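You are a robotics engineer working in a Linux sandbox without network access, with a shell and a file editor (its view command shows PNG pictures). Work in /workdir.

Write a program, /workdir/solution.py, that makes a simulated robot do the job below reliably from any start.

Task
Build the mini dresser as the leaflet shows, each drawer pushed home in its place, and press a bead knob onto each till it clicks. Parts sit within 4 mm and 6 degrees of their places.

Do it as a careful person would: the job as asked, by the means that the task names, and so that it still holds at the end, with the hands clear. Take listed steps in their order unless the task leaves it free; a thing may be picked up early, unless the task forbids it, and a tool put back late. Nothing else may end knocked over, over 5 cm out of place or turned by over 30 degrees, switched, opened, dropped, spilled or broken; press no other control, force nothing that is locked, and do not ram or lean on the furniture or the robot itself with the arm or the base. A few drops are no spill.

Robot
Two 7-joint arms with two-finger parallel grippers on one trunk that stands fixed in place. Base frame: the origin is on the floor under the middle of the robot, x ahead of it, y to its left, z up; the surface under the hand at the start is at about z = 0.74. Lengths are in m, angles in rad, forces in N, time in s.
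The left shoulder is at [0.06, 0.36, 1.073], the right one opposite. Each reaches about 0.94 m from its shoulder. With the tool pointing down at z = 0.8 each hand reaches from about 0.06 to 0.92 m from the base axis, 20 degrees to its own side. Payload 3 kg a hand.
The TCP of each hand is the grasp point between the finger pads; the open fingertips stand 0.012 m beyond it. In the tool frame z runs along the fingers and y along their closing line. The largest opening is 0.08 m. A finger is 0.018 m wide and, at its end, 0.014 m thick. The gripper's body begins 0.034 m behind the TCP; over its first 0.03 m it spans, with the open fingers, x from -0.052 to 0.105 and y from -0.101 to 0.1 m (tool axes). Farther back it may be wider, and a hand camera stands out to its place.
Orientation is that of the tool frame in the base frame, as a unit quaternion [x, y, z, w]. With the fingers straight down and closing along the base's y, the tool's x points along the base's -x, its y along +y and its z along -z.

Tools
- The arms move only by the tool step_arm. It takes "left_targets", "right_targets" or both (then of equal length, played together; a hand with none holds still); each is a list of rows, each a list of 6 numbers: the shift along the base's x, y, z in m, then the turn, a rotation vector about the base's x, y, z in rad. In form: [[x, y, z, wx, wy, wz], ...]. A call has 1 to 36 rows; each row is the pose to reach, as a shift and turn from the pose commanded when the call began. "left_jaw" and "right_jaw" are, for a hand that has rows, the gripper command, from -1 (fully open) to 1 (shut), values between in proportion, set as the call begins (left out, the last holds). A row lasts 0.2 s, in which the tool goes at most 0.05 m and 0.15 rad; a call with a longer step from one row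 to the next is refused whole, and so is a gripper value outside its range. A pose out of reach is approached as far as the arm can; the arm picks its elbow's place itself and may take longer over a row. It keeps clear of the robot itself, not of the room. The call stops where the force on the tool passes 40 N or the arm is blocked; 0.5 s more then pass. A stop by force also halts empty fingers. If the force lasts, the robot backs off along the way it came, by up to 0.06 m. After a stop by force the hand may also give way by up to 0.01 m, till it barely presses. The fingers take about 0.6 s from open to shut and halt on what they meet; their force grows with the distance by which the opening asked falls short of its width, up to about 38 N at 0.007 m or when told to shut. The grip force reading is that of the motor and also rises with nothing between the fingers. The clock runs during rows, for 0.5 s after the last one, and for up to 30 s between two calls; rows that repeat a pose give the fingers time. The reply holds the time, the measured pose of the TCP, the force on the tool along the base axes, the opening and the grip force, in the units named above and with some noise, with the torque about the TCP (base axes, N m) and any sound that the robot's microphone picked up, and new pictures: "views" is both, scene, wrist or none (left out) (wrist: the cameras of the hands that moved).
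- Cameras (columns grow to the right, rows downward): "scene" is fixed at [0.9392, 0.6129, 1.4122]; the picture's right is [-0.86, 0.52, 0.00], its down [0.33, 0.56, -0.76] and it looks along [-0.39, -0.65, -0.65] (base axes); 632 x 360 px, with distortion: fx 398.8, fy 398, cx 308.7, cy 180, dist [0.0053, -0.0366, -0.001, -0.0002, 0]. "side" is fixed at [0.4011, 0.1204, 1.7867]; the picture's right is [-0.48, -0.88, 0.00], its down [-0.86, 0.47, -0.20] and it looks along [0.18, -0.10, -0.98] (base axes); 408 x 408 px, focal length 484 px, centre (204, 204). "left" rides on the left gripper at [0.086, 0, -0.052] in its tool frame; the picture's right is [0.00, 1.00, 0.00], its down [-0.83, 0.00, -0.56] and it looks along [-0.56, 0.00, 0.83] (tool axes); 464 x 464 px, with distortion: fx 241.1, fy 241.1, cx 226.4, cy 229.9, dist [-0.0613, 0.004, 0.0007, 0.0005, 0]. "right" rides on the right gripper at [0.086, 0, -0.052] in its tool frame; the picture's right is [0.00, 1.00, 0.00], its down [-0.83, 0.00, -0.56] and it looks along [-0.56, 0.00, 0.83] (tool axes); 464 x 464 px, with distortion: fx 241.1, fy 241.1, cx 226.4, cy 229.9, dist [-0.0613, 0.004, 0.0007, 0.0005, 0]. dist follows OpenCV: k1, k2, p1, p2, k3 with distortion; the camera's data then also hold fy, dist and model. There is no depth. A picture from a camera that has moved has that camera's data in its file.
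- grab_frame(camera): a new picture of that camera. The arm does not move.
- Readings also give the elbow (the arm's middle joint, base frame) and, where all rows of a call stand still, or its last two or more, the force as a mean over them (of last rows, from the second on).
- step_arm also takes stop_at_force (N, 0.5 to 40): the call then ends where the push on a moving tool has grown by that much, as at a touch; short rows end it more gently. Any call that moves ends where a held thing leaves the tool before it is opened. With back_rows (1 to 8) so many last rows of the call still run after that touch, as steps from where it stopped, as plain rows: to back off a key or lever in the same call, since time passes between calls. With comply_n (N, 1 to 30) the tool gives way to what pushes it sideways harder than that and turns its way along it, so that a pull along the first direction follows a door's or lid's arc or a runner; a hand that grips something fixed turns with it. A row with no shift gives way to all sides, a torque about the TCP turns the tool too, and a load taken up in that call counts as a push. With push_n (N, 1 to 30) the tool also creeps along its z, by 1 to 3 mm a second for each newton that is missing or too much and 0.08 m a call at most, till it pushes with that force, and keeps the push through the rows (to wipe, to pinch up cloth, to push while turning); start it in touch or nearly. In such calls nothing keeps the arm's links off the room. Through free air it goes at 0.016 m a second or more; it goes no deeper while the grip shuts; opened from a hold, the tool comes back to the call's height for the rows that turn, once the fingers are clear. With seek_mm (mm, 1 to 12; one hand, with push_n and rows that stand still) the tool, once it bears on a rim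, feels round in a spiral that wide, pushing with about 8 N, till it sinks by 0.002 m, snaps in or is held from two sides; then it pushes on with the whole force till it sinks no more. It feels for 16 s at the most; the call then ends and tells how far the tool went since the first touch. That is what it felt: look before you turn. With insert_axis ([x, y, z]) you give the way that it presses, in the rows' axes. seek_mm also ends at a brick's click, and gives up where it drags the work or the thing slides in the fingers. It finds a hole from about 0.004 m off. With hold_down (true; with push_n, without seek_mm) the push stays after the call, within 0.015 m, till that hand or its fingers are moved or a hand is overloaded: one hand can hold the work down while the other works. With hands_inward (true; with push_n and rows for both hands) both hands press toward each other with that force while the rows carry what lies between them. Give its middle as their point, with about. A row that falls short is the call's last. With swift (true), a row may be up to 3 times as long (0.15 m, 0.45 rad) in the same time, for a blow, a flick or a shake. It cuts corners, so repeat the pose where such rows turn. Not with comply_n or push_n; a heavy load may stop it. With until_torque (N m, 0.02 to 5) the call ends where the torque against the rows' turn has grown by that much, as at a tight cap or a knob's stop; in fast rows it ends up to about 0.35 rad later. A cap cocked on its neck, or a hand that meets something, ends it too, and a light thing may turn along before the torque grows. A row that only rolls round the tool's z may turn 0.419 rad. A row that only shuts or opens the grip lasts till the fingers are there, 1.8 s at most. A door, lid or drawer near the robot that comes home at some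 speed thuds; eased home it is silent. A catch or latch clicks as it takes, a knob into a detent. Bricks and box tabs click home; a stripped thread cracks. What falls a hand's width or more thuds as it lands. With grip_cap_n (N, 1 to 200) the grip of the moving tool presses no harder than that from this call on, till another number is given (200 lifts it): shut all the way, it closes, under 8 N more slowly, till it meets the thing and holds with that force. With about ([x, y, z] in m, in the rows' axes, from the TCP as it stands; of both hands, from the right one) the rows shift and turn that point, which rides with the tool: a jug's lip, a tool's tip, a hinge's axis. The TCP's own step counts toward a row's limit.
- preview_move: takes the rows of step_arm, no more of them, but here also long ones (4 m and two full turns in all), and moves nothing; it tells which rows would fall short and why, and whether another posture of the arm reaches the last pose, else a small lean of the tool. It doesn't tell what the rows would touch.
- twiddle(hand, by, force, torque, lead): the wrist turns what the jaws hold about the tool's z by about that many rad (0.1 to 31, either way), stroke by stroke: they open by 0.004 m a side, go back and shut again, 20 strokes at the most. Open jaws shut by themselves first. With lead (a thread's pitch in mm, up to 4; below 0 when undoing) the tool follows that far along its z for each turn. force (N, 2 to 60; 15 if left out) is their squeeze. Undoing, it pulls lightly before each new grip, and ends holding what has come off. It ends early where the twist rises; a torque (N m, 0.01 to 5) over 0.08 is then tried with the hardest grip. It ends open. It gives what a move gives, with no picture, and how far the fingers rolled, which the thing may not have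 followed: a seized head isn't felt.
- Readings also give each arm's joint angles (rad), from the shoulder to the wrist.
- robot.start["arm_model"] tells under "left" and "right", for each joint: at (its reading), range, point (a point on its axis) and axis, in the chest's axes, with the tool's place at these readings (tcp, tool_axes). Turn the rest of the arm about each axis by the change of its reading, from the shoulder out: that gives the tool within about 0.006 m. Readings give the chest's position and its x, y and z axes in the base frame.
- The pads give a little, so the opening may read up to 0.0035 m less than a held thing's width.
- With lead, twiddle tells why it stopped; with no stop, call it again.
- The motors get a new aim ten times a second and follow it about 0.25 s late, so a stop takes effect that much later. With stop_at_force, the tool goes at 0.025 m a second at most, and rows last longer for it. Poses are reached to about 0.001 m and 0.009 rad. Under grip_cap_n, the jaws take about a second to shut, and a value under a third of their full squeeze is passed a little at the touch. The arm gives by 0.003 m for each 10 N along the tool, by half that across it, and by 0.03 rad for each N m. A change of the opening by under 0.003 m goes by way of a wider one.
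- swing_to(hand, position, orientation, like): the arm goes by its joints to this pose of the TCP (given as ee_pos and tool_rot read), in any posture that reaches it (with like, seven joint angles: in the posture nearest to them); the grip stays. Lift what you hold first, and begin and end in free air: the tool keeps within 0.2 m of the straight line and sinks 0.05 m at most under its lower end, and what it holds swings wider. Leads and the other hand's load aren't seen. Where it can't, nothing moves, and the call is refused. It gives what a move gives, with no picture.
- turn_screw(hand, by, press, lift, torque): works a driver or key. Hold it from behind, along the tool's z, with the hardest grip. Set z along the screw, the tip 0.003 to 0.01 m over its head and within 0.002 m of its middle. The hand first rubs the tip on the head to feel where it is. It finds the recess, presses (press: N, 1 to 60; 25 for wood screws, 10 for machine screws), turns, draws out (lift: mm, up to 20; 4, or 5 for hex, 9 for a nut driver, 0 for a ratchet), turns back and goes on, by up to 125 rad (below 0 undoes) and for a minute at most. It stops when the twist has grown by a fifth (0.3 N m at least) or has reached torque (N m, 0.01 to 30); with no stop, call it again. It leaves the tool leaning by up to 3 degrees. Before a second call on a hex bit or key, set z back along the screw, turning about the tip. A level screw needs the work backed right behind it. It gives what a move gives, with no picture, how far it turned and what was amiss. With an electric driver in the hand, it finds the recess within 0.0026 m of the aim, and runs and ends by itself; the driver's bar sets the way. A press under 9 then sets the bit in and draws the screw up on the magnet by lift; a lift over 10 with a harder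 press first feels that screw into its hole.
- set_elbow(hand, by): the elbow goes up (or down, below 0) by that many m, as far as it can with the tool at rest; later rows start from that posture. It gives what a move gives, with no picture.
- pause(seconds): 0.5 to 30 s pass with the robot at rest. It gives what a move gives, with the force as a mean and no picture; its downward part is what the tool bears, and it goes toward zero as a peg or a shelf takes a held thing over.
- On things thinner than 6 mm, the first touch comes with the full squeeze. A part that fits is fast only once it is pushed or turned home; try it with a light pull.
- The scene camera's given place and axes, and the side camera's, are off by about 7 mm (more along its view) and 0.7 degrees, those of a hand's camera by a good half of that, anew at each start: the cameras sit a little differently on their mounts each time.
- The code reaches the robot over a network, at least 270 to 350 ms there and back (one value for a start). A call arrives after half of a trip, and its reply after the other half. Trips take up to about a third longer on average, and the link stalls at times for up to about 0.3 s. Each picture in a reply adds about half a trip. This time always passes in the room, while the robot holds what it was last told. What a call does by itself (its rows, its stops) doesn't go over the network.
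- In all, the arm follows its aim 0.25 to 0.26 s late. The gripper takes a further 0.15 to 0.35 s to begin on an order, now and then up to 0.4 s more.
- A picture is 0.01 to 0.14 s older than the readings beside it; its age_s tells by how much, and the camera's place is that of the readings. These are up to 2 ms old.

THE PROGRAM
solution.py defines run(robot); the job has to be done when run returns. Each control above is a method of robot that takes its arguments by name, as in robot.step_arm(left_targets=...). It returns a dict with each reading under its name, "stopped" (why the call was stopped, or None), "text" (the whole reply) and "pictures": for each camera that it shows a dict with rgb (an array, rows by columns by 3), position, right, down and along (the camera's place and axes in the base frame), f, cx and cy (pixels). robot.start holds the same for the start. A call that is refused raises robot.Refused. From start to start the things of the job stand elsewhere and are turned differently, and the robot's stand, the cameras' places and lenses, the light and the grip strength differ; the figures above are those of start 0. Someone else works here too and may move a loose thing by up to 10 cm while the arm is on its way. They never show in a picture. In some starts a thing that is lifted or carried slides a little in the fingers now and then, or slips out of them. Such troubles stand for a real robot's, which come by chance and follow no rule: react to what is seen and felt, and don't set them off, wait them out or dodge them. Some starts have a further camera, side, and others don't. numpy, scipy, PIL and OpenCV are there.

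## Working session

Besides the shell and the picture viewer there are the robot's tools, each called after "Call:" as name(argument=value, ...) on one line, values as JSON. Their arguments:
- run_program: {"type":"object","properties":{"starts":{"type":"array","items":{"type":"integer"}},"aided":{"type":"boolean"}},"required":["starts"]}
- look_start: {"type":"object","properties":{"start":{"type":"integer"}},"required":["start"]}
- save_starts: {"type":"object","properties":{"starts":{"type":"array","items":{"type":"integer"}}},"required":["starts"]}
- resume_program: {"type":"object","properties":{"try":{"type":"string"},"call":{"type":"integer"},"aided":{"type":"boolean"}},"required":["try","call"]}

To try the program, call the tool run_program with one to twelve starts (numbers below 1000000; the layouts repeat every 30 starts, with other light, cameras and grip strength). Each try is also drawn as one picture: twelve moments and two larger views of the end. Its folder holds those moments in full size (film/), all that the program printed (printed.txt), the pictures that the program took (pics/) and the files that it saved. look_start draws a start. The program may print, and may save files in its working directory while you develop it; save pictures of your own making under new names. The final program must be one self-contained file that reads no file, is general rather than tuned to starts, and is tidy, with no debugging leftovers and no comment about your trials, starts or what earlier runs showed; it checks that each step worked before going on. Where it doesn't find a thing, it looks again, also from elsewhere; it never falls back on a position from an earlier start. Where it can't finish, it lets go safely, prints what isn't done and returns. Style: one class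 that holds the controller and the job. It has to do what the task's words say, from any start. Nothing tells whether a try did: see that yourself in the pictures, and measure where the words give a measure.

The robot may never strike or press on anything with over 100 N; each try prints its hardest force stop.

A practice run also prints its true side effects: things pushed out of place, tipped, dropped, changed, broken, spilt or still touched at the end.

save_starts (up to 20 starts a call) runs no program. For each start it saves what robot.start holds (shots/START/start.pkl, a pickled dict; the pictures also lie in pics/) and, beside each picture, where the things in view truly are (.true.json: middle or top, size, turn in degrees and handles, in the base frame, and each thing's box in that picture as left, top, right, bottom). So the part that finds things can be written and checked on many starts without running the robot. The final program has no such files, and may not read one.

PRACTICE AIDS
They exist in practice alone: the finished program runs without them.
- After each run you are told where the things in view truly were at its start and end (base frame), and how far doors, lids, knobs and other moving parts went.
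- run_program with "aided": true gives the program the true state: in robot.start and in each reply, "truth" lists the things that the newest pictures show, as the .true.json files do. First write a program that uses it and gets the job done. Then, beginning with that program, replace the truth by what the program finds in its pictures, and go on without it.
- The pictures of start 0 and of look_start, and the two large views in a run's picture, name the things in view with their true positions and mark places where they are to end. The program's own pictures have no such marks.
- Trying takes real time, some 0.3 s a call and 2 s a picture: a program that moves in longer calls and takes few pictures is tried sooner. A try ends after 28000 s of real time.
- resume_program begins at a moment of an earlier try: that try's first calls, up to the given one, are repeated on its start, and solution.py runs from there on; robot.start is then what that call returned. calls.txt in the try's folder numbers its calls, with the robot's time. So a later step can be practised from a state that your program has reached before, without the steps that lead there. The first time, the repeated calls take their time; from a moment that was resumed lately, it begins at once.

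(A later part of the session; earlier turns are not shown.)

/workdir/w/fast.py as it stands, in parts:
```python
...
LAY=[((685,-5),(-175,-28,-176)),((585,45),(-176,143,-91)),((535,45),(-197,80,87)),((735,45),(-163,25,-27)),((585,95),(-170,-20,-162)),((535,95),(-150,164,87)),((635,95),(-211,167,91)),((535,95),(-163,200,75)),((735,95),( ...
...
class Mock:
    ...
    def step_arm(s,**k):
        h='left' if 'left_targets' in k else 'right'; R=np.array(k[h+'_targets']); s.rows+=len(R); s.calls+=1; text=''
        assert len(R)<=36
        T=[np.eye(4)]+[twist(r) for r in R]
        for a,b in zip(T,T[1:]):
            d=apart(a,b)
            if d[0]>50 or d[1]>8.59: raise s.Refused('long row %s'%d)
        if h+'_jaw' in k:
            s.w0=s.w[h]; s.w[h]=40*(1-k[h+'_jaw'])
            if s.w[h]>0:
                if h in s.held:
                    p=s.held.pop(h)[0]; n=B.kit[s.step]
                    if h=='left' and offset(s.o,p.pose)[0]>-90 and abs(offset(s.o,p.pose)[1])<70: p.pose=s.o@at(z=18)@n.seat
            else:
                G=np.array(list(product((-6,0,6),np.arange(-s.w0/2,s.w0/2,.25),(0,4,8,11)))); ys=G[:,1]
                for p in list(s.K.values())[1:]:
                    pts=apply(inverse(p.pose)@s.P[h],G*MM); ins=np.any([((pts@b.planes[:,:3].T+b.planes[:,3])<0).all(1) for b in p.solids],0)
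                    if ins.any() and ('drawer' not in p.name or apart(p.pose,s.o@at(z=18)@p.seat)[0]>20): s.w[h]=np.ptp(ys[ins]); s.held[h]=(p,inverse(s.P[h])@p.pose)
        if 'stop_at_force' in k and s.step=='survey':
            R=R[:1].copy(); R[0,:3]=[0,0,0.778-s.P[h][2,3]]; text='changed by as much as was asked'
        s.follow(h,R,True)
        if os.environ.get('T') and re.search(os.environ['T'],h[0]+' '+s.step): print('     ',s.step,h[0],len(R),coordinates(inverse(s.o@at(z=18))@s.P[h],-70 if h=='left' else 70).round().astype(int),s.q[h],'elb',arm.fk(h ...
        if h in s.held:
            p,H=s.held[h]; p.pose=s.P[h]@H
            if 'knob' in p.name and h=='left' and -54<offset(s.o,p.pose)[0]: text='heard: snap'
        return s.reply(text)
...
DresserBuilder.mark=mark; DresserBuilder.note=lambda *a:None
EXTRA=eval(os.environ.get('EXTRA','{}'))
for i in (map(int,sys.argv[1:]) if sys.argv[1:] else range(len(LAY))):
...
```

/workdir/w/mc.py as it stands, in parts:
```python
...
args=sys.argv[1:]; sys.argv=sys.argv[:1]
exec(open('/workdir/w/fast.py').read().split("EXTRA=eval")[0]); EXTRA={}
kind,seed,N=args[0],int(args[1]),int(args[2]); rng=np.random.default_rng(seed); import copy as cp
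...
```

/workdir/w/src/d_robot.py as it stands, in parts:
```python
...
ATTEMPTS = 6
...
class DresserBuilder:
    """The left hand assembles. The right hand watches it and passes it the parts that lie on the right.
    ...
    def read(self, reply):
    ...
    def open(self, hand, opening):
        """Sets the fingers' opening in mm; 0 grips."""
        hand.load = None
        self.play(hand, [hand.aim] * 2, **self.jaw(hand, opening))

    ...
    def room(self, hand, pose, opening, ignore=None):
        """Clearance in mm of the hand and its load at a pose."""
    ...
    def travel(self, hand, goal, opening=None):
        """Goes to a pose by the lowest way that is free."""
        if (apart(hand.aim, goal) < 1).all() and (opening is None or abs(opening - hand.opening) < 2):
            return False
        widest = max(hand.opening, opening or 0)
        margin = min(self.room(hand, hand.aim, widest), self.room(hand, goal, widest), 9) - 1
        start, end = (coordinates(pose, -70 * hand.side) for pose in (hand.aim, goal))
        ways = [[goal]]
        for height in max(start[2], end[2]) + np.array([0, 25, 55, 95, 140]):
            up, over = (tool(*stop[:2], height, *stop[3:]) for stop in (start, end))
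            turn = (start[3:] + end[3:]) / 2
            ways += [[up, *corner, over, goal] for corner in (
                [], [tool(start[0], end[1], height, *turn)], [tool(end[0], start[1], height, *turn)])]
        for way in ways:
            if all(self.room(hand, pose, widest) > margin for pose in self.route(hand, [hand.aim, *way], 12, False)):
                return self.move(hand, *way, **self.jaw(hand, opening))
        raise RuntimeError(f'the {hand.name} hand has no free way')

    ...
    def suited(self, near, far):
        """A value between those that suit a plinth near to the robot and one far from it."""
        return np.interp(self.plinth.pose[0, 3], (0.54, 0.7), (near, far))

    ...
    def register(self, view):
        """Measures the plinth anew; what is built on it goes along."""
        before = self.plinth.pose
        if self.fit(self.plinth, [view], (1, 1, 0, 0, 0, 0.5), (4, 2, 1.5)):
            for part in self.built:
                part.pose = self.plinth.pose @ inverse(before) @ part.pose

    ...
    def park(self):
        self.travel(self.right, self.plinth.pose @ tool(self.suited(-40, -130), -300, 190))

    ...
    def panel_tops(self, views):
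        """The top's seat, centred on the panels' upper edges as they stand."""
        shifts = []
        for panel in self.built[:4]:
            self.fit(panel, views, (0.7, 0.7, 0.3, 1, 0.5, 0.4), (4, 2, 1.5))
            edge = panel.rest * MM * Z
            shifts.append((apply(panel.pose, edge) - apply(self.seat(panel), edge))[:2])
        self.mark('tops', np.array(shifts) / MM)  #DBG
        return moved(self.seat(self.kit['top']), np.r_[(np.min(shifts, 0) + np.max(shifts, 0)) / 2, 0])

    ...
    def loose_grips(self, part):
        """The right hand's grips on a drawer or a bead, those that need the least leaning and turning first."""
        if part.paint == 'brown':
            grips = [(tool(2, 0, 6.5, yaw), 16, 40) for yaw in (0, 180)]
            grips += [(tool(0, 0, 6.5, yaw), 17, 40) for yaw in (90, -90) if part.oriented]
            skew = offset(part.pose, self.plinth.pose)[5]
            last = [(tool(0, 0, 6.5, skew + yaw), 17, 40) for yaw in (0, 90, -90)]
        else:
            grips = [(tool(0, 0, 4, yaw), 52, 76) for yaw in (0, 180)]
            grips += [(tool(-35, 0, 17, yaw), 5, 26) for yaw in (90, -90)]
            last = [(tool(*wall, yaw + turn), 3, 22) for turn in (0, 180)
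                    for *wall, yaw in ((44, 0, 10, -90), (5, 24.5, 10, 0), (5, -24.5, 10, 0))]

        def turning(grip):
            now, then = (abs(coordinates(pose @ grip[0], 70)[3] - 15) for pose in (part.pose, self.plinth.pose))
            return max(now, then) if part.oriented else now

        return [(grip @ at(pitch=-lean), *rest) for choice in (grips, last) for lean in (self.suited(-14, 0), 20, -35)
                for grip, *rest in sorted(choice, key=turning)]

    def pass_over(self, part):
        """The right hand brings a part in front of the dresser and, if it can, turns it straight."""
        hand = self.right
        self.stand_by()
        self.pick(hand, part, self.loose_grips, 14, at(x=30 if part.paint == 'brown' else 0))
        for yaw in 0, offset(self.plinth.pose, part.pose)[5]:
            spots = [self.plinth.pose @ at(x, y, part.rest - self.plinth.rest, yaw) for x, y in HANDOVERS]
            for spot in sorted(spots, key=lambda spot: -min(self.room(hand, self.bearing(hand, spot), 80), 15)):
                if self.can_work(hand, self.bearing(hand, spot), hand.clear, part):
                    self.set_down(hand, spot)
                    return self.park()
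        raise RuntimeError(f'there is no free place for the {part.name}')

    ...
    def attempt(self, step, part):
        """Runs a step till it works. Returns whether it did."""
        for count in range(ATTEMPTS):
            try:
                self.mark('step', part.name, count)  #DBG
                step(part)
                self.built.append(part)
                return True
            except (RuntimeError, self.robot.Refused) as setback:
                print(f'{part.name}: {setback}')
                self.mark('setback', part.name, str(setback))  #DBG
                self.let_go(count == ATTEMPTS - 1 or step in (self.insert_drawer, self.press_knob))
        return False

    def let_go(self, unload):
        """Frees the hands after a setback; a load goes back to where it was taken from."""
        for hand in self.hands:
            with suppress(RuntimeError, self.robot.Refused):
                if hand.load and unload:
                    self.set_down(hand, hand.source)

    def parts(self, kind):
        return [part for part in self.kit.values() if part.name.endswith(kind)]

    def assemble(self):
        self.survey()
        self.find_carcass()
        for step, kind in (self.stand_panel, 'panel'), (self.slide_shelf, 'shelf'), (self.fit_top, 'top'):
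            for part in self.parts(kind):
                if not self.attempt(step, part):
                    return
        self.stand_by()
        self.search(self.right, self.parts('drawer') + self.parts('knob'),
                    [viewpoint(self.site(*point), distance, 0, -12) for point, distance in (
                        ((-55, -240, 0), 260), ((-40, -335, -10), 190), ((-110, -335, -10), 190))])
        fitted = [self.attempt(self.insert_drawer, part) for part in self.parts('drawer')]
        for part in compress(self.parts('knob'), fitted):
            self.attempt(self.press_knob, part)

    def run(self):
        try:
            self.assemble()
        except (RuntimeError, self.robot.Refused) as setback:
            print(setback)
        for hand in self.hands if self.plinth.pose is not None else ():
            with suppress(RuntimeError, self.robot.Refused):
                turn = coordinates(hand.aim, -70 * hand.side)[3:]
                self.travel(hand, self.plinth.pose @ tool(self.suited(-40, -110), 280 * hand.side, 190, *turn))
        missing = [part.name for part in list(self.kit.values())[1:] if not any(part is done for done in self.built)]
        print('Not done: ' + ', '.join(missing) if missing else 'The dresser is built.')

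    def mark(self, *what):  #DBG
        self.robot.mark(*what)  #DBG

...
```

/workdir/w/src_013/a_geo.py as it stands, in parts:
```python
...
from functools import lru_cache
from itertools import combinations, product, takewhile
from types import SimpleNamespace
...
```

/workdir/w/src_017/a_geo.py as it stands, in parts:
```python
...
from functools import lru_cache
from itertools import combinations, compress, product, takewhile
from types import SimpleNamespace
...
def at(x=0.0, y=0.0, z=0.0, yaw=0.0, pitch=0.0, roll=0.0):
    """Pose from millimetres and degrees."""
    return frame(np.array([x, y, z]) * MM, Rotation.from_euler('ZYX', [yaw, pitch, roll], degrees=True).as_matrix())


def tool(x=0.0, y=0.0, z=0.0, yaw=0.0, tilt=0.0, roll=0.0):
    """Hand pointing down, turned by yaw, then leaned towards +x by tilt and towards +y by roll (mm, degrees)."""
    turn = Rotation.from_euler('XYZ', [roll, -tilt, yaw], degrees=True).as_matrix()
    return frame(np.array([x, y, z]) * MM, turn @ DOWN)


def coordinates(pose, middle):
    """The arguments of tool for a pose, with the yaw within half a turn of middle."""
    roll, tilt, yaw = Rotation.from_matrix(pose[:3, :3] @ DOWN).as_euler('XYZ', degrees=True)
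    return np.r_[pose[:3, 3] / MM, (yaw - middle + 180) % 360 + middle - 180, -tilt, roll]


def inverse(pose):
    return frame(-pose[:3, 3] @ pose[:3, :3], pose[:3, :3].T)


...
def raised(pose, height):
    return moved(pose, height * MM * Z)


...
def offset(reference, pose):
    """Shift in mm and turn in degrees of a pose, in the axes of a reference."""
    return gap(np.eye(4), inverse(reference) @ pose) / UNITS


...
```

```bash
cd /workdir/w; cat > one.py <<'E'
import sys
args=sys.argv[1:]; sys.argv=sys.argv[:1]
exec(open('/workdir/w/fast.py').read().split("EXTRA=eval")[0]); EXTRA={}
lay=int(args[0]); name=args[1]; x,y,yaw=map(float,args[2:5])
m=Mock(*LAY[lay]); B=DresserBuilder(m); P=m.K['plinth'].pose; names=list(m.K); ATTEMPTS=2
for n in names[1:names.index(name)]: m.K[n].pose=P@m.K[n].seat
m.K[name].pose=P@at(x,y,m.K[name].rest-18,yaw)
for n in names: B.kit[n].pose=m.K[n].pose; B.kit[n].oriented='knob' not in n
B.built=[B.kit[n] for n in names[1:names.index(name)]]
B.travel(B.left,P@tool(-110,200,205,0)); B.park(); m.worst={}
cw=B.can_work
def can(hand,goal,opening,part):
    r=cw(hand,goal,opening,part); print('   can',hand.name,coordinates(inverse(P)@goal,-70*hand.side).round(),opening,[round(B.room(hand,raised(goal,h),opening,part)) for h in(0,20,40,65)],r); return r
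B.can_work=can
tr=B.travel
def trav(hand,goal,opening=None):
    try: return tr(hand,goal,opening)
    except RuntimeError:
        print('  NOWAY',hand.name,coordinates(inverse(P)@hand.aim,-70*hand.side).round(),coordinates(inverse(P)@goal,-70*hand.side).round(),opening,B.room(hand,hand.aim,80),B.room(hand,goal,80)); raise
B.travel=trav
print(B.attempt(B.insert_drawer if 'drawer' in name else B.press_knob,B.kit[name]))
E
python one.py 26 'pink knob' -106 -372 -48 | head -20; python one.py 21 'teal knob' -77 -15 26| head -20;  python one.py 10 'orange knob' -131 -12 -50| head -14; python one.py 4 'pink drawer' -163 48 -145 | head -12;  python one.py 13 'teal drawer' -15 -130 -45 | head
```

```text
   can right [-105. -373.   -3.  -48.   -7.    8.] 40 [-1, 9, 20, 20] False
   can right [-105. -373.   -3.  132.    7.   -8.] 40 [1, 7, 20, 20] False
   can right [-105. -373.   -2.  -50.   13.  -15.] 40 [1, 8, 20, 20] False
   can right [-105. -373.   -2.  130.  -13.   15.] 40 [-2, 11, 20, 20] False
   can right [-105. -373.   -1.  -54.  -23.   27.] 40 [-2, 12, 20, 20] False
   can right [-105. -373.   -1.  126.   23.  -27.] 40 [1, 12, 20, 20] False
   can right [-106. -372.   -3.    0.  -10.   -0.] 40 [-5, 5, 20, 20] False
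   can right [-106. -372.   -3.   90.   -0.  -10.] 40 [9, 20, 20, 20] True
   can right [-105. -373.   -3.  -48.   -7.    8.] 40 [-1, 9, 20, 20] False
   can right [-105. -373.   -3.  132.    7.   -8.] 40 [1, 7, 20, 20] False
   can right [-105. -373.   -2.  -50.   13.  -15.] 40 [1, 8, 20, 20] False
   can right [-105. -373.   -2.  130.  -13.   15.] 40 [-2, 11, 20, 20] False
   can right [-105. -373.   -1.  -54.  -23.   27.] 40 [-2, 12, 20, 20] False
   can right [-105. -373.   -1.  126.   23.  -27.] 40 [1, 12, 20, 20] False
   can right [-106. -372.   -3.    0.  -10.   -0.] 40 [-5, 5, 20, 20] False
   can right [-106. -372.   -3.   90.   -0.  -10.] 40 [9, 20, 20, 20] True
pink knob: the fingers did not close on the pink knob
   can right [-105. -373.   -3.  -48.   -7.    8.] 40 [-1, 9, 20, 20] False
   can right [-105. -373.   -3.  132.    7.   -8.] 40 [1, 7, 20, 20] False
   can right [-105. -373.   -2.  -50.   13.  -15.] 40 [1, 8, 20, 20] False
   can right [-75. -14.  -3.  26.  -0.  -0.] 40 [-20, -20, -23, -8] False
   can right [-75. -14.  -3. 206.  -0.  -0.] 40 [-20, -20, -23, -8] False
   can right [-75. -14.  -2.  27.  18.   9.] 40 [-8, -8, -12, -7] False
   can right [-75. -14.  -2. 207. -18.  -9.] 40 [-29, -24, -24, -13] False
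   can right [-75. -14.  -1.  31. -31. -17.] 40 [-49, -39, -25, -18] False
   can right [-75. -14.  -1. 211.  31.  17.] 40 [-9, 2, 2, -3] False
   can right [-77. -15.  -3.   0.  -0.  -0.] 40 [-17, -14, -11, 1] False
   can right [-77. -15.  -3.  90.  -0.  -0.] 40 [-21, -18, -23, -23] False
   can right [-77. -15.  -3. -90.  -0.  -0.] 40 [-21, -18, -23, -23] False
   can right [-77. -15.  -2.   0.  20.  -0.] 40 [-4, -4, -7, 10] False
   can right [-77. -15.  -2.  90.  -0.  20.] 40 [-26, -22, -22, -12] False
   can right [-77. -15.  -2. -90.  -0. -20.] 40 [-26, -24, -23, -23] False
   can right [-77. -15.  -1.   0. -35.   0.] 40 [-49, -39, -24, -17] False
   can right [-77. -15.  -1.  90.  -0. -35.] 40 [-26, -26, -24, -24] False
   can right [-77. -15.  -1. -90.  -0.  35.] 40 [-26, -24, -25, -18] False
teal knob: the teal knob lies where it cannot be gripped
   can right [-75. -14.  -3.  26.  -0.  -0.] 40 [-20, -20, -23, -8] False
   can right [-75. -14.  -3. 206.  -0.  -0.] 40 [-20, -20, -23, -8] False
   can right [-75. -14.  -2.  27.  18.   9.] 40 [-8, -8, -12, -7] False
   can right [-75. -14.  -2. 207. -18.  -9.] 40 [-29, -24, -24, -13] False
   can right [-130.  -14.   -3.  -50.   -6.    8.] 40 [-14, -14, -17, -10] False
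   can right [-130.  -14.   -3.  130.    6.   -8.] 40 [-1, -6, -6, -6] False
   can right [-130.  -14.   -2.  -52.   13.  -16.] 40 [1, -1, -3, -3] False
   can right [-130.  -14.   -2.  128.  -13.   16.] 40 [-14, -15, -20, -12] False
   can right [-130.  -14.   -1.  -55.  -22.   28.] 40 [-31, -24, -25, -18] False
   can right [-130.  -14.   -1.  125.   22.  -28.] 40 [8, 8, 4, 1] False
   can right [-131.  -12.   -3.    0.  -10.   -0.] 40 [8, 10, 12, 15] True
   can right [-130.  -14.   -3.  -50.   -6.    8.] 40 [-14, -14, -17, -10] False
   can right [-130.  -14.   -3.  130.    6.   -8.] 40 [-1, -6, -6, -6] False
   can right [-130.  -14.   -2.  -52.   13.  -16.] 40 [1, -1, -3, -3] False
   can right [-130.  -14.   -2.  128.  -13.   16.] 40 [-14, -15, -20, -12] False
   can right [-130.  -14.   -1.  -55.  -22.   28.] 40 [-31, -24, -25, -18] False
   can right [-130.  -14.   -1.  125.   22.  -28.] 40 [8, 8, 4, 1] False
   can right [-131.  -12.   -3.    0.  -10.   -0.] 40 [8, 10, 12, 15] True
   can right [-134.   68.   20.  -55.   -6.    8.] 26 [-3, 2, 9, 11] False
   can right [-134.   68.   20.  125.    6.   -8.] 26 [11, 15, 15, 8] True
  NOWAY right [ -65. -300.  190.    0.   -0.   -0.] [-134.   68.   85.  125.    6.   -8.] 26 20.0 7.921862922717953
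pink drawer: the right hand has no free way
   can right [-134.   68.   20.  -55.   -6.    8.] 26 [-3, 2, 9, 11] False
   can right [-134.   68.   20.  125.    6.   -8.] 26 [11, 15, 15, 8] True
  NOWAY right [ -65. -300.  190.    0.   -0.   -0.] [-134.   68.   85.  125.    6.   -8.] 26 20.0 7.921862922717953
pink drawer: the right hand has no free way
False
   can right [ -15. -130.    7.  -45.   -7.    7.] 76 [-8, -18, -18, 1] False
   can right [ -40. -105.   20.   45.   -7.   -7.] 26 [-17, -25, -12, -3] False
   can right [ -15. -130.    7.  135.    7.   -7.] 76 [-18, -24, -23, -3] False
   can right [ -40. -105.   20.  225.    7.    7.] 26 [-6, -2, -2, 3] False
   can right [ -15. -130.    7.  -47.   14.  -14.] 76 [-22, -22, -24, -6] False
   can right [ -40. -105.   20.   47.   14.   14.] 26 [-2, -6, 3, 4] False
   can right [ -15. -130.    7.  133.  -14.   14.] 76 [-7, -12, -15, 1] False
   can right [ -40. -105.   20.  227.  -14.  -14.] 26 [-22, -22, -15, -5] False
   can right [ -15. -130.    7.  -51.  -24.   26.] 76 [6, 5, -4, 2] False
   can right [ -40. -105.   20.   51.  -24.  -26.] 26 [-25, -25, -21, -8] False
```

```bash
cd /workdir/w; python - <<'E'
s=open('src/d_robot.py').read()
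def rep(a,b,n=1):
    global s
    assert s.count(a)==n,(a,s.count(a)); s=s.replace(a,b)
rep("(tool(0, 0, 6.5, skew + yaw), 17, 40)","(tool(0, 0, 6.5, skew + yaw), 18.5, 40)")
rep('''        return [(grip @ at(pitch=-lean), *rest) for choice in (grips, last) for lean in (self.suited(-14, 0), 20, -35)
                for grip, *rest in sorted(choice, key=turning)]
''','''        leans = self.suited(-14, 0), 18, 29, -28, -42
        return [(grip @ at(pitch=-lean), *rest) for choice in (grips, last) for lean in leans
                for grip, *rest in sorted(choice, key=turning)]
''')
rep('''        for way in ways:
            if all(self.room(hand, pose, widest) > margin for''','''        for least, way in product((margin, min(margin, 1)), ways):
            if all(self.room(hand, pose, widest) > least for''')
open('src/d_robot.py','w').write(s)
s=open('fast.py').read()
s=s.replace("s.w[h]=np.ptp(ys[ins]);","s.w[h]=min(np.ptp(ys[ins]),17) if 'knob' in p.name else np.ptp(ys[ins]);")
open('fast.py','w').write(s)
E
python build.py; (python mc.py knob 1 110 > /tmp/k.txt 2>&1 &  python mc.py drawer 1 110 > /tmp/d.txt 2>&1; wait); grep -v ' 0  $' /tmp/k.txt;  grep -v ' 0  $' /tmp/d.txt
```

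```text
1323 lines
OK   26 (585, -55) pink knob [-106. -372.  -48.] 1 the pink knob lies where it cannot be gripped 
FAIL 21 (735, -55) teal knob [-77. -15.  26.] 6 the teal knob lies where it cannot be gripped 
OK   10 (585, 95) orange knob [-131.  -12.  -50.] 1 the orange knob lies where it cannot be gripped 
OK   13 (585, -55) teal knob [ -28. -368. -139.] 1 the teal knob lies where it cannot be gripped 
OK   14 (585, -5) teal knob [-143.  -46.  117.] 1 the teal knob lies where it cannot be gripped 
OK   19 (535, 45) teal knob [-132.  -36.  150.] 1 the teal knob lies where it cannot be gripped 
FAIL 9 (585, -5) blue knob [-75.  23.  40.] 6 the blue knob lies where it cannot be gripped 
OK   28 (585, 45) blue knob [-105.   -8. -140.] 1 the blue knob lies where it cannot be gripped {'r SHORT': np.float64(-78.65), 'r jump': np.float64(-1.45), 'wall': np.float64(-0.03)}
OK   4 (585, 95) teal drawer [  42. -127.  -67.] 1 the teal drawer lies where it cannot be gripped 
FAIL 1 (585, 45) teal drawer [ -23. -142. -102.] 6 the teal drawer lies where it cannot be gripped 
OK   24 (735, 45) teal drawer [-151.   93.  173.] 1 the teal drawer lies where it cannot be gripped 
FAIL 17 (685, 45) teal drawer [ -15. -176.   14.] 6 there is no free place for the teal drawer 
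```

```bash
cd /workdir/w; python one.py 17 'teal drawer' -15 -176 14 | head -36; python one.py 21 'teal knob' -77 -15 26| sed -n 11,20p; python one.py 1 'teal drawer' -23 -142 -102 | head -50 | awk '{print}' | grep -v -- '-[12][0-9], '
```

```text
   can right [ -15. -176.    7.   14.   -1.   -0.] 76 [-4, -5, -4, 2] False
   can right [ -49. -184.   20.  104.    0.   -1.] 26 [-1, 11, 20, 20] False
   can right [ -49. -184.   20.  -76.   -0.    1.] 26 [-1, 8, 10, 20] False
   can right [ -15. -176.    7.  194.    1.    0.] 76 [-5, -4, -3, 2] False
   can right [ -15. -176.    7.   15.   17.    4.] 76 [-4, -3, 0, 3] False
   can right [ -49. -184.   20.  103.   -4.   17.] 26 [-3, 10, 20, 20] False
   can right [ -49. -184.   20.  -77.    4.  -17.] 26 [0, 7, 8, 8] False
   can right [ -15. -176.    7.  195.  -17.   -4.] 76 [-5, -8, -7, -5] False
   can right [ -15. -176.    7.   16.   28.    8.] 76 [-6, -4, 2, 4] False
   can right [ -49. -184.   20.  102.   -7.   28.] 26 [-3, 10, 20, 20] False
   can right [ -49. -184.   20.  -78.    7.  -28.] 26 [-3, 4, 10, 8] False
   can right [ -15. -176.    7.  196.  -28.   -8.] 76 [-6, -10, -10, -6] False
   can right [ -15. -176.    7.   16.  -27.   -7.] 76 [-6, -10, -10, -6] False
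   can right [ -49. -184.   20.  102.    7.  -27.] 26 [-1, 6, 13, 20] False
   can right [ -49. -184.   20.  -78.   -7.   27.] 26 [-3, 10, 20, 20] False
   can right [ -15. -176.    7.  196.   27.    7.] 76 [-6, -4, 2, 3] False
   can right [ -15. -176.    7.   19.  -40.  -12.] 76 [-7, -9, -13, -9] False
   can right [ -49. -184.   20.  100.    9.  -41.] 26 [-27, -16, -5, 11] False
   can right [ -49. -184.   20.  -80.   -9.   41.] 26 [-5, 8, 20, 20] False
   can right [ -15. -176.    7.  199.   40.   12.] 76 [-6, -3, 4, 4] False
   can right [ -16. -151.   13.   14.   -1.   -0.] 22 [-11, -24, -17, 7] False
   can right [  -4. -199.   13.   14.   -1.   -0.] 22 [-3, 4, 15, 16] False
   can right [  28. -165.   13.  104.    0.   -1.] 22 [20, 20, 20, 20] True
   can right [ -15. -176.    7.   14.   -1.   -0.] 76 [-4, -5, -4, 2] False
   can right [ -49. -184.   20.  104.    0.   -1.] 26 [-1, 11, 20, 20] False
   can right [ -49. -184.   20.  -76.   -0.    1.] 26 [-1, 8, 10, 20] False
   can right [ -15. -176.    7.  194.    1.    0.] 76 [-5, -4, -3, 2] False
   can right [ -15. -176.    7.   15.   17.    4.] 76 [-4, -3, 0, 3] False
   can right [ -49. -184.   20.  103.   -4.   17.] 26 [-3, 10, 20, 20] False
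   can right [ -49. -184.   20.  -77.    4.  -17.] 26 [0, 7, 8, 8] False
   can right [ -15. -176.    7.  195.  -17.   -4.] 76 [-5, -8, -7, -5] False
   can right [ -15. -176.    7.   16.   28.    8.] 76 [-6, -4, 2, 4] False
   can right [ -49. -184.   20.  102.   -7.   28.] 26 [-3, 10, 20, 20] False
   can right [ -49. -184.   20.  -78.    7.  -28.] 26 [-3, 4, 10, 8] False
   can right [ -15. -176.    7.  196.  -28.   -8.] 76 [-6, -10, -10, -6] False
   can right [ -15. -176.    7.   16.  -27.   -7.] 76 [-6, -10, -10, -6] False
   can right [-77. -15.  -3.   0.  -0.  -0.] 40 [-17, -14, -11, 1] False
   can right [-77. -15.  -3.  90.  -0.  -0.] 40 [-21, -18, -23, -23] False
   can right [-77. -15.  -3. -90.  -0.  -0.] 40 [-21, -18, -23, -23] False
   can right [-77. -15.  -2.   0.  18.  -0.] 40 [-4, -6, -9, 9] False
   can right [-77. -15.  -2.  90.  -0.  18.] 40 [-26, -23, -23, -14] False
   can right [-77. -15.  -2. -90.  -0. -18.] 40 [-26, -24, -23, -24] False
   can right [-77. -15.  -1.   0.  29.  -0.] 40 [3, 4, -1, 12] False
   can right [-77. -15.  -1.  90.  -0.  29.] 40 [-26, -20, -24, -16] False
   can right [-77. -15.  -1. -90.  -0. -29.] 40 [-26, -22, -24, -24] False
   can right [-77. -15.  -1.   0. -28.   0.] 40 [-44, -32, -24, -15] False
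   can right [ -23. -142.    7. -102.    2.   10.] 76 [-8, -8, 5, 20] False
   can right [ -23. -142.    7.   78.   -2.  -10.] 76 [-9, -2, 1, 5] False
   can right [ -23. -142.    7.   79.    4.   18.] 76 [-5, -3, 13, 20] False
   can right [ -23. -142.    7.   79.    6.   28.] 76 [-6, -3, 12, 20] False
   can right [ -23. -142.    7. -101.    6.   27.] 76 [-6, -3, 12, 20] False
   can right [ -23. -142.    7.  -99.    8.   41.] 76 [-7, -2, 10, 20] False
   can right [ -32. -185.   13.  -12.  -10.    2.] 22 [2, 6, 6, 9] False
   can right [  -0. -152.   13. -102.    2.   10.] 22 [-8, -6, 11, 20] False
   can right [ -48. -142.   13. -102.    2.   10.] 22 [-8, -6, 10, 20] False
   can right [ -32. -185.   13.  168.   10.   -2.] 22 [1, 2, 3, 5] False
   can right [  -0. -152.   13.   78.   -2.  -10.] 22 [0, 8, 10, 14] False
   can right [ -48. -142.   13.   78.   -2.  -10.] 22 [-4, -1, 2, 6] False
   can right [ -32. -185.   13.  -13.   18.   -4.] 22 [1, 1, 1, 4] False
   can right [ -32. -185.   13.  167.  -18.    4.] 22 [1, 6, 8, 10] False
   can right [  -0. -152.   13.   79.    4.   18.] 22 [3, 17, 20, 20] False
   can right [ -48. -142.   13.   79.    4.   18.] 22 [-2, 2, 18, 20] False
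   can right [ -32. -185.   13.  166.  -28.    7.] 22 [0, 6, 9, 11] False
   can right [ -48. -142.   13.   79.    6.   28.] 22 [-2, 1, 16, 20] False
   can right [ -32. -185.   13.  -14.  -27.    6.] 22 [0, 6, 9, 11] False
   can right [  -0. -152.   13. -101.    6.   27.] 22 [3, 13, 20, 20] False
   can right [ -48. -142.   13. -101.    6.   27.] 22 [-2, 1, 16, 20] False
   can right [ -32. -185.   13.  166.   27.   -6.] 22 [1, 1, 1, 2] False
   can right [ -32. -185.   13.  -16.  -41.   11.] 22 [0, 6, 10, 12] False
   can right [  -0. -152.   13.  -99.    8.   41.] 22 [-7, 6, 19, 20] False
   can right [ -48. -142.   13.  -99.    8.   41.] 22 [-3, 1, 15, 20] False
   can right [ -32. -185.   13.  164.   41.  -11.] 22 [-5, 1, 1, 1] FalseException ignored on flushing sys.stdout:
BrokenPipeError: [Errno 32] Broken pipe
```

```bash
cd /workdir/w; python - <<'E'
s=open('src/d_robot.py').read()
def rep(a,b,n=1):
    global s
    assert s.count(a)==n,(a,s.count(a)); s=s.replace(a,b)
rep("        for yaw in 0, offset(self.plinth.pose, part.pose)[5]:\n","        for yaw in 0, 90, -90, 180:\n")
rep('''        fitted = [self.attempt(self.insert_drawer, part) for part in self.parts('drawer')]
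        for part in compress(self.parts('knob'), fitted):
            self.attempt(self.press_knob, part)
''','''        for part in 2 * self.parts('drawer'):
            self.attempt(self.insert_drawer, part)
        for part, drawer in 2 * list(zip(self.parts('knob'), self.parts('drawer'))):
            if drawer.name in self.built:
                self.attempt(self.press_knob, part)
''')
rep('''        """Runs a step till it works. Returns whether it did."""
        for count in range(ATTEMPTS):
            try:
                self.mark('step', part.name, count)  #DBG
                step(part)
                self.built.append(part)
                return True
''','''        """Runs a step till it works. Returns whether it did."""
        for count in range(ATTEMPTS):
            if part.name in self.built:
                break
            try:
                self.mark('step', part.name, count)  #DBG
                step(part)
                self.built.append(part.name)
''')
rep('''                self.let_go(count == ATTEMPTS - 1 or step in (self.insert_drawer, self.press_knob))
        return False
''','''                self.let_go(count == ATTEMPTS - 1 or step in (self.insert_drawer, self.press_knob))
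        return part.name in self.built
''')
rep("            for part in self.built:\n","            for part in map(self.kit.get, self.built):\n")
rep("for panel in self.built[:4]:","for panel in self.parts('panel'):")
rep("        missing = [part.name for part in list(self.kit.values())[1:] if not any(part is done for done in self.built)]","        missing = [name for name in list(self.kit)[1:] if name not in self.built]")
open('src/d_robot.py','w').write(s)
s=open('src/a_geo.py').read(); rep("combinations, compress, product","combinations, product"); open('src/a_geo.py','w').write(s)
for f in('mc.py','one.py'):
    s=open(f).read(); s=s.replace("B.built=[B.kit[n] for n in names[1:names.index(name)]]","B.built=names[1:names.index(name)]"); open(f,'w').write(s)
E
python build.py; python one.py 17 'teal drawer' -15 -176 14 | grep -v False; (python fast.py 2 & python fast.py 21; wait)
```

```text
1326 lines
   can right [  28. -165.   13.  104.    0.   -1.] 22 [20, 20, 20, 20] True
   can right [  28. -165.   13.  104.    0.   -1.] 22 [20, 20, 20, 20] True
   can right [-185.   44.   13.  180.    1.   -0.] 22 [8, 20, 20, 20] True
teal drawer: the teal drawer lies where it cannot be gripped
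   can right [-185.    0.    7.   90.   -0.   -1.] 76 [20, 20, 20, 20] True
   can right [-185.   -0.    5.   90.   -0.   -1.] 76 [19, 20, 20, 20] True
   can right [-160.   -0.    7.    0.   -1.    0.] 76 [8, 20, 20, 20] True
   can left [-195.    0.    7. -180.   40.   -0.] 80 [18, 20, 20, 20] True
   can left [-195.    0.    5. -180.   40.    0.] 80 [16, 20, 20, 20] True
True
== 21 ((735, -55), (-184, 206, -103))
The dresser is built.
  calls 440 rows 2235 pics 82 swings 0
   l sing panel 0.037 back panel [ 42  28 119 -90   0 -10]
   l stretch 0.778 back panel [ 42  28 119 -90   0 -10]
== 2 ((535, 45), (-197, 80, 87))
The dresser is built.
  calls 442 rows 2282 pics 82 swings 0
   l limit j4 0.000 left shelf [-141  308   55    0   14    0]
   l q3 -1.449 top [-197   80   73   -3    0    0]
   l sing knob 0.028 blue knob [ -40  280  190 -180   40    0]
   l sing shelf 0.019 left shelf [-141  162   55    0   14    0]
   l sing top 0.020 top [-197   80   73   -3    0    0]
```

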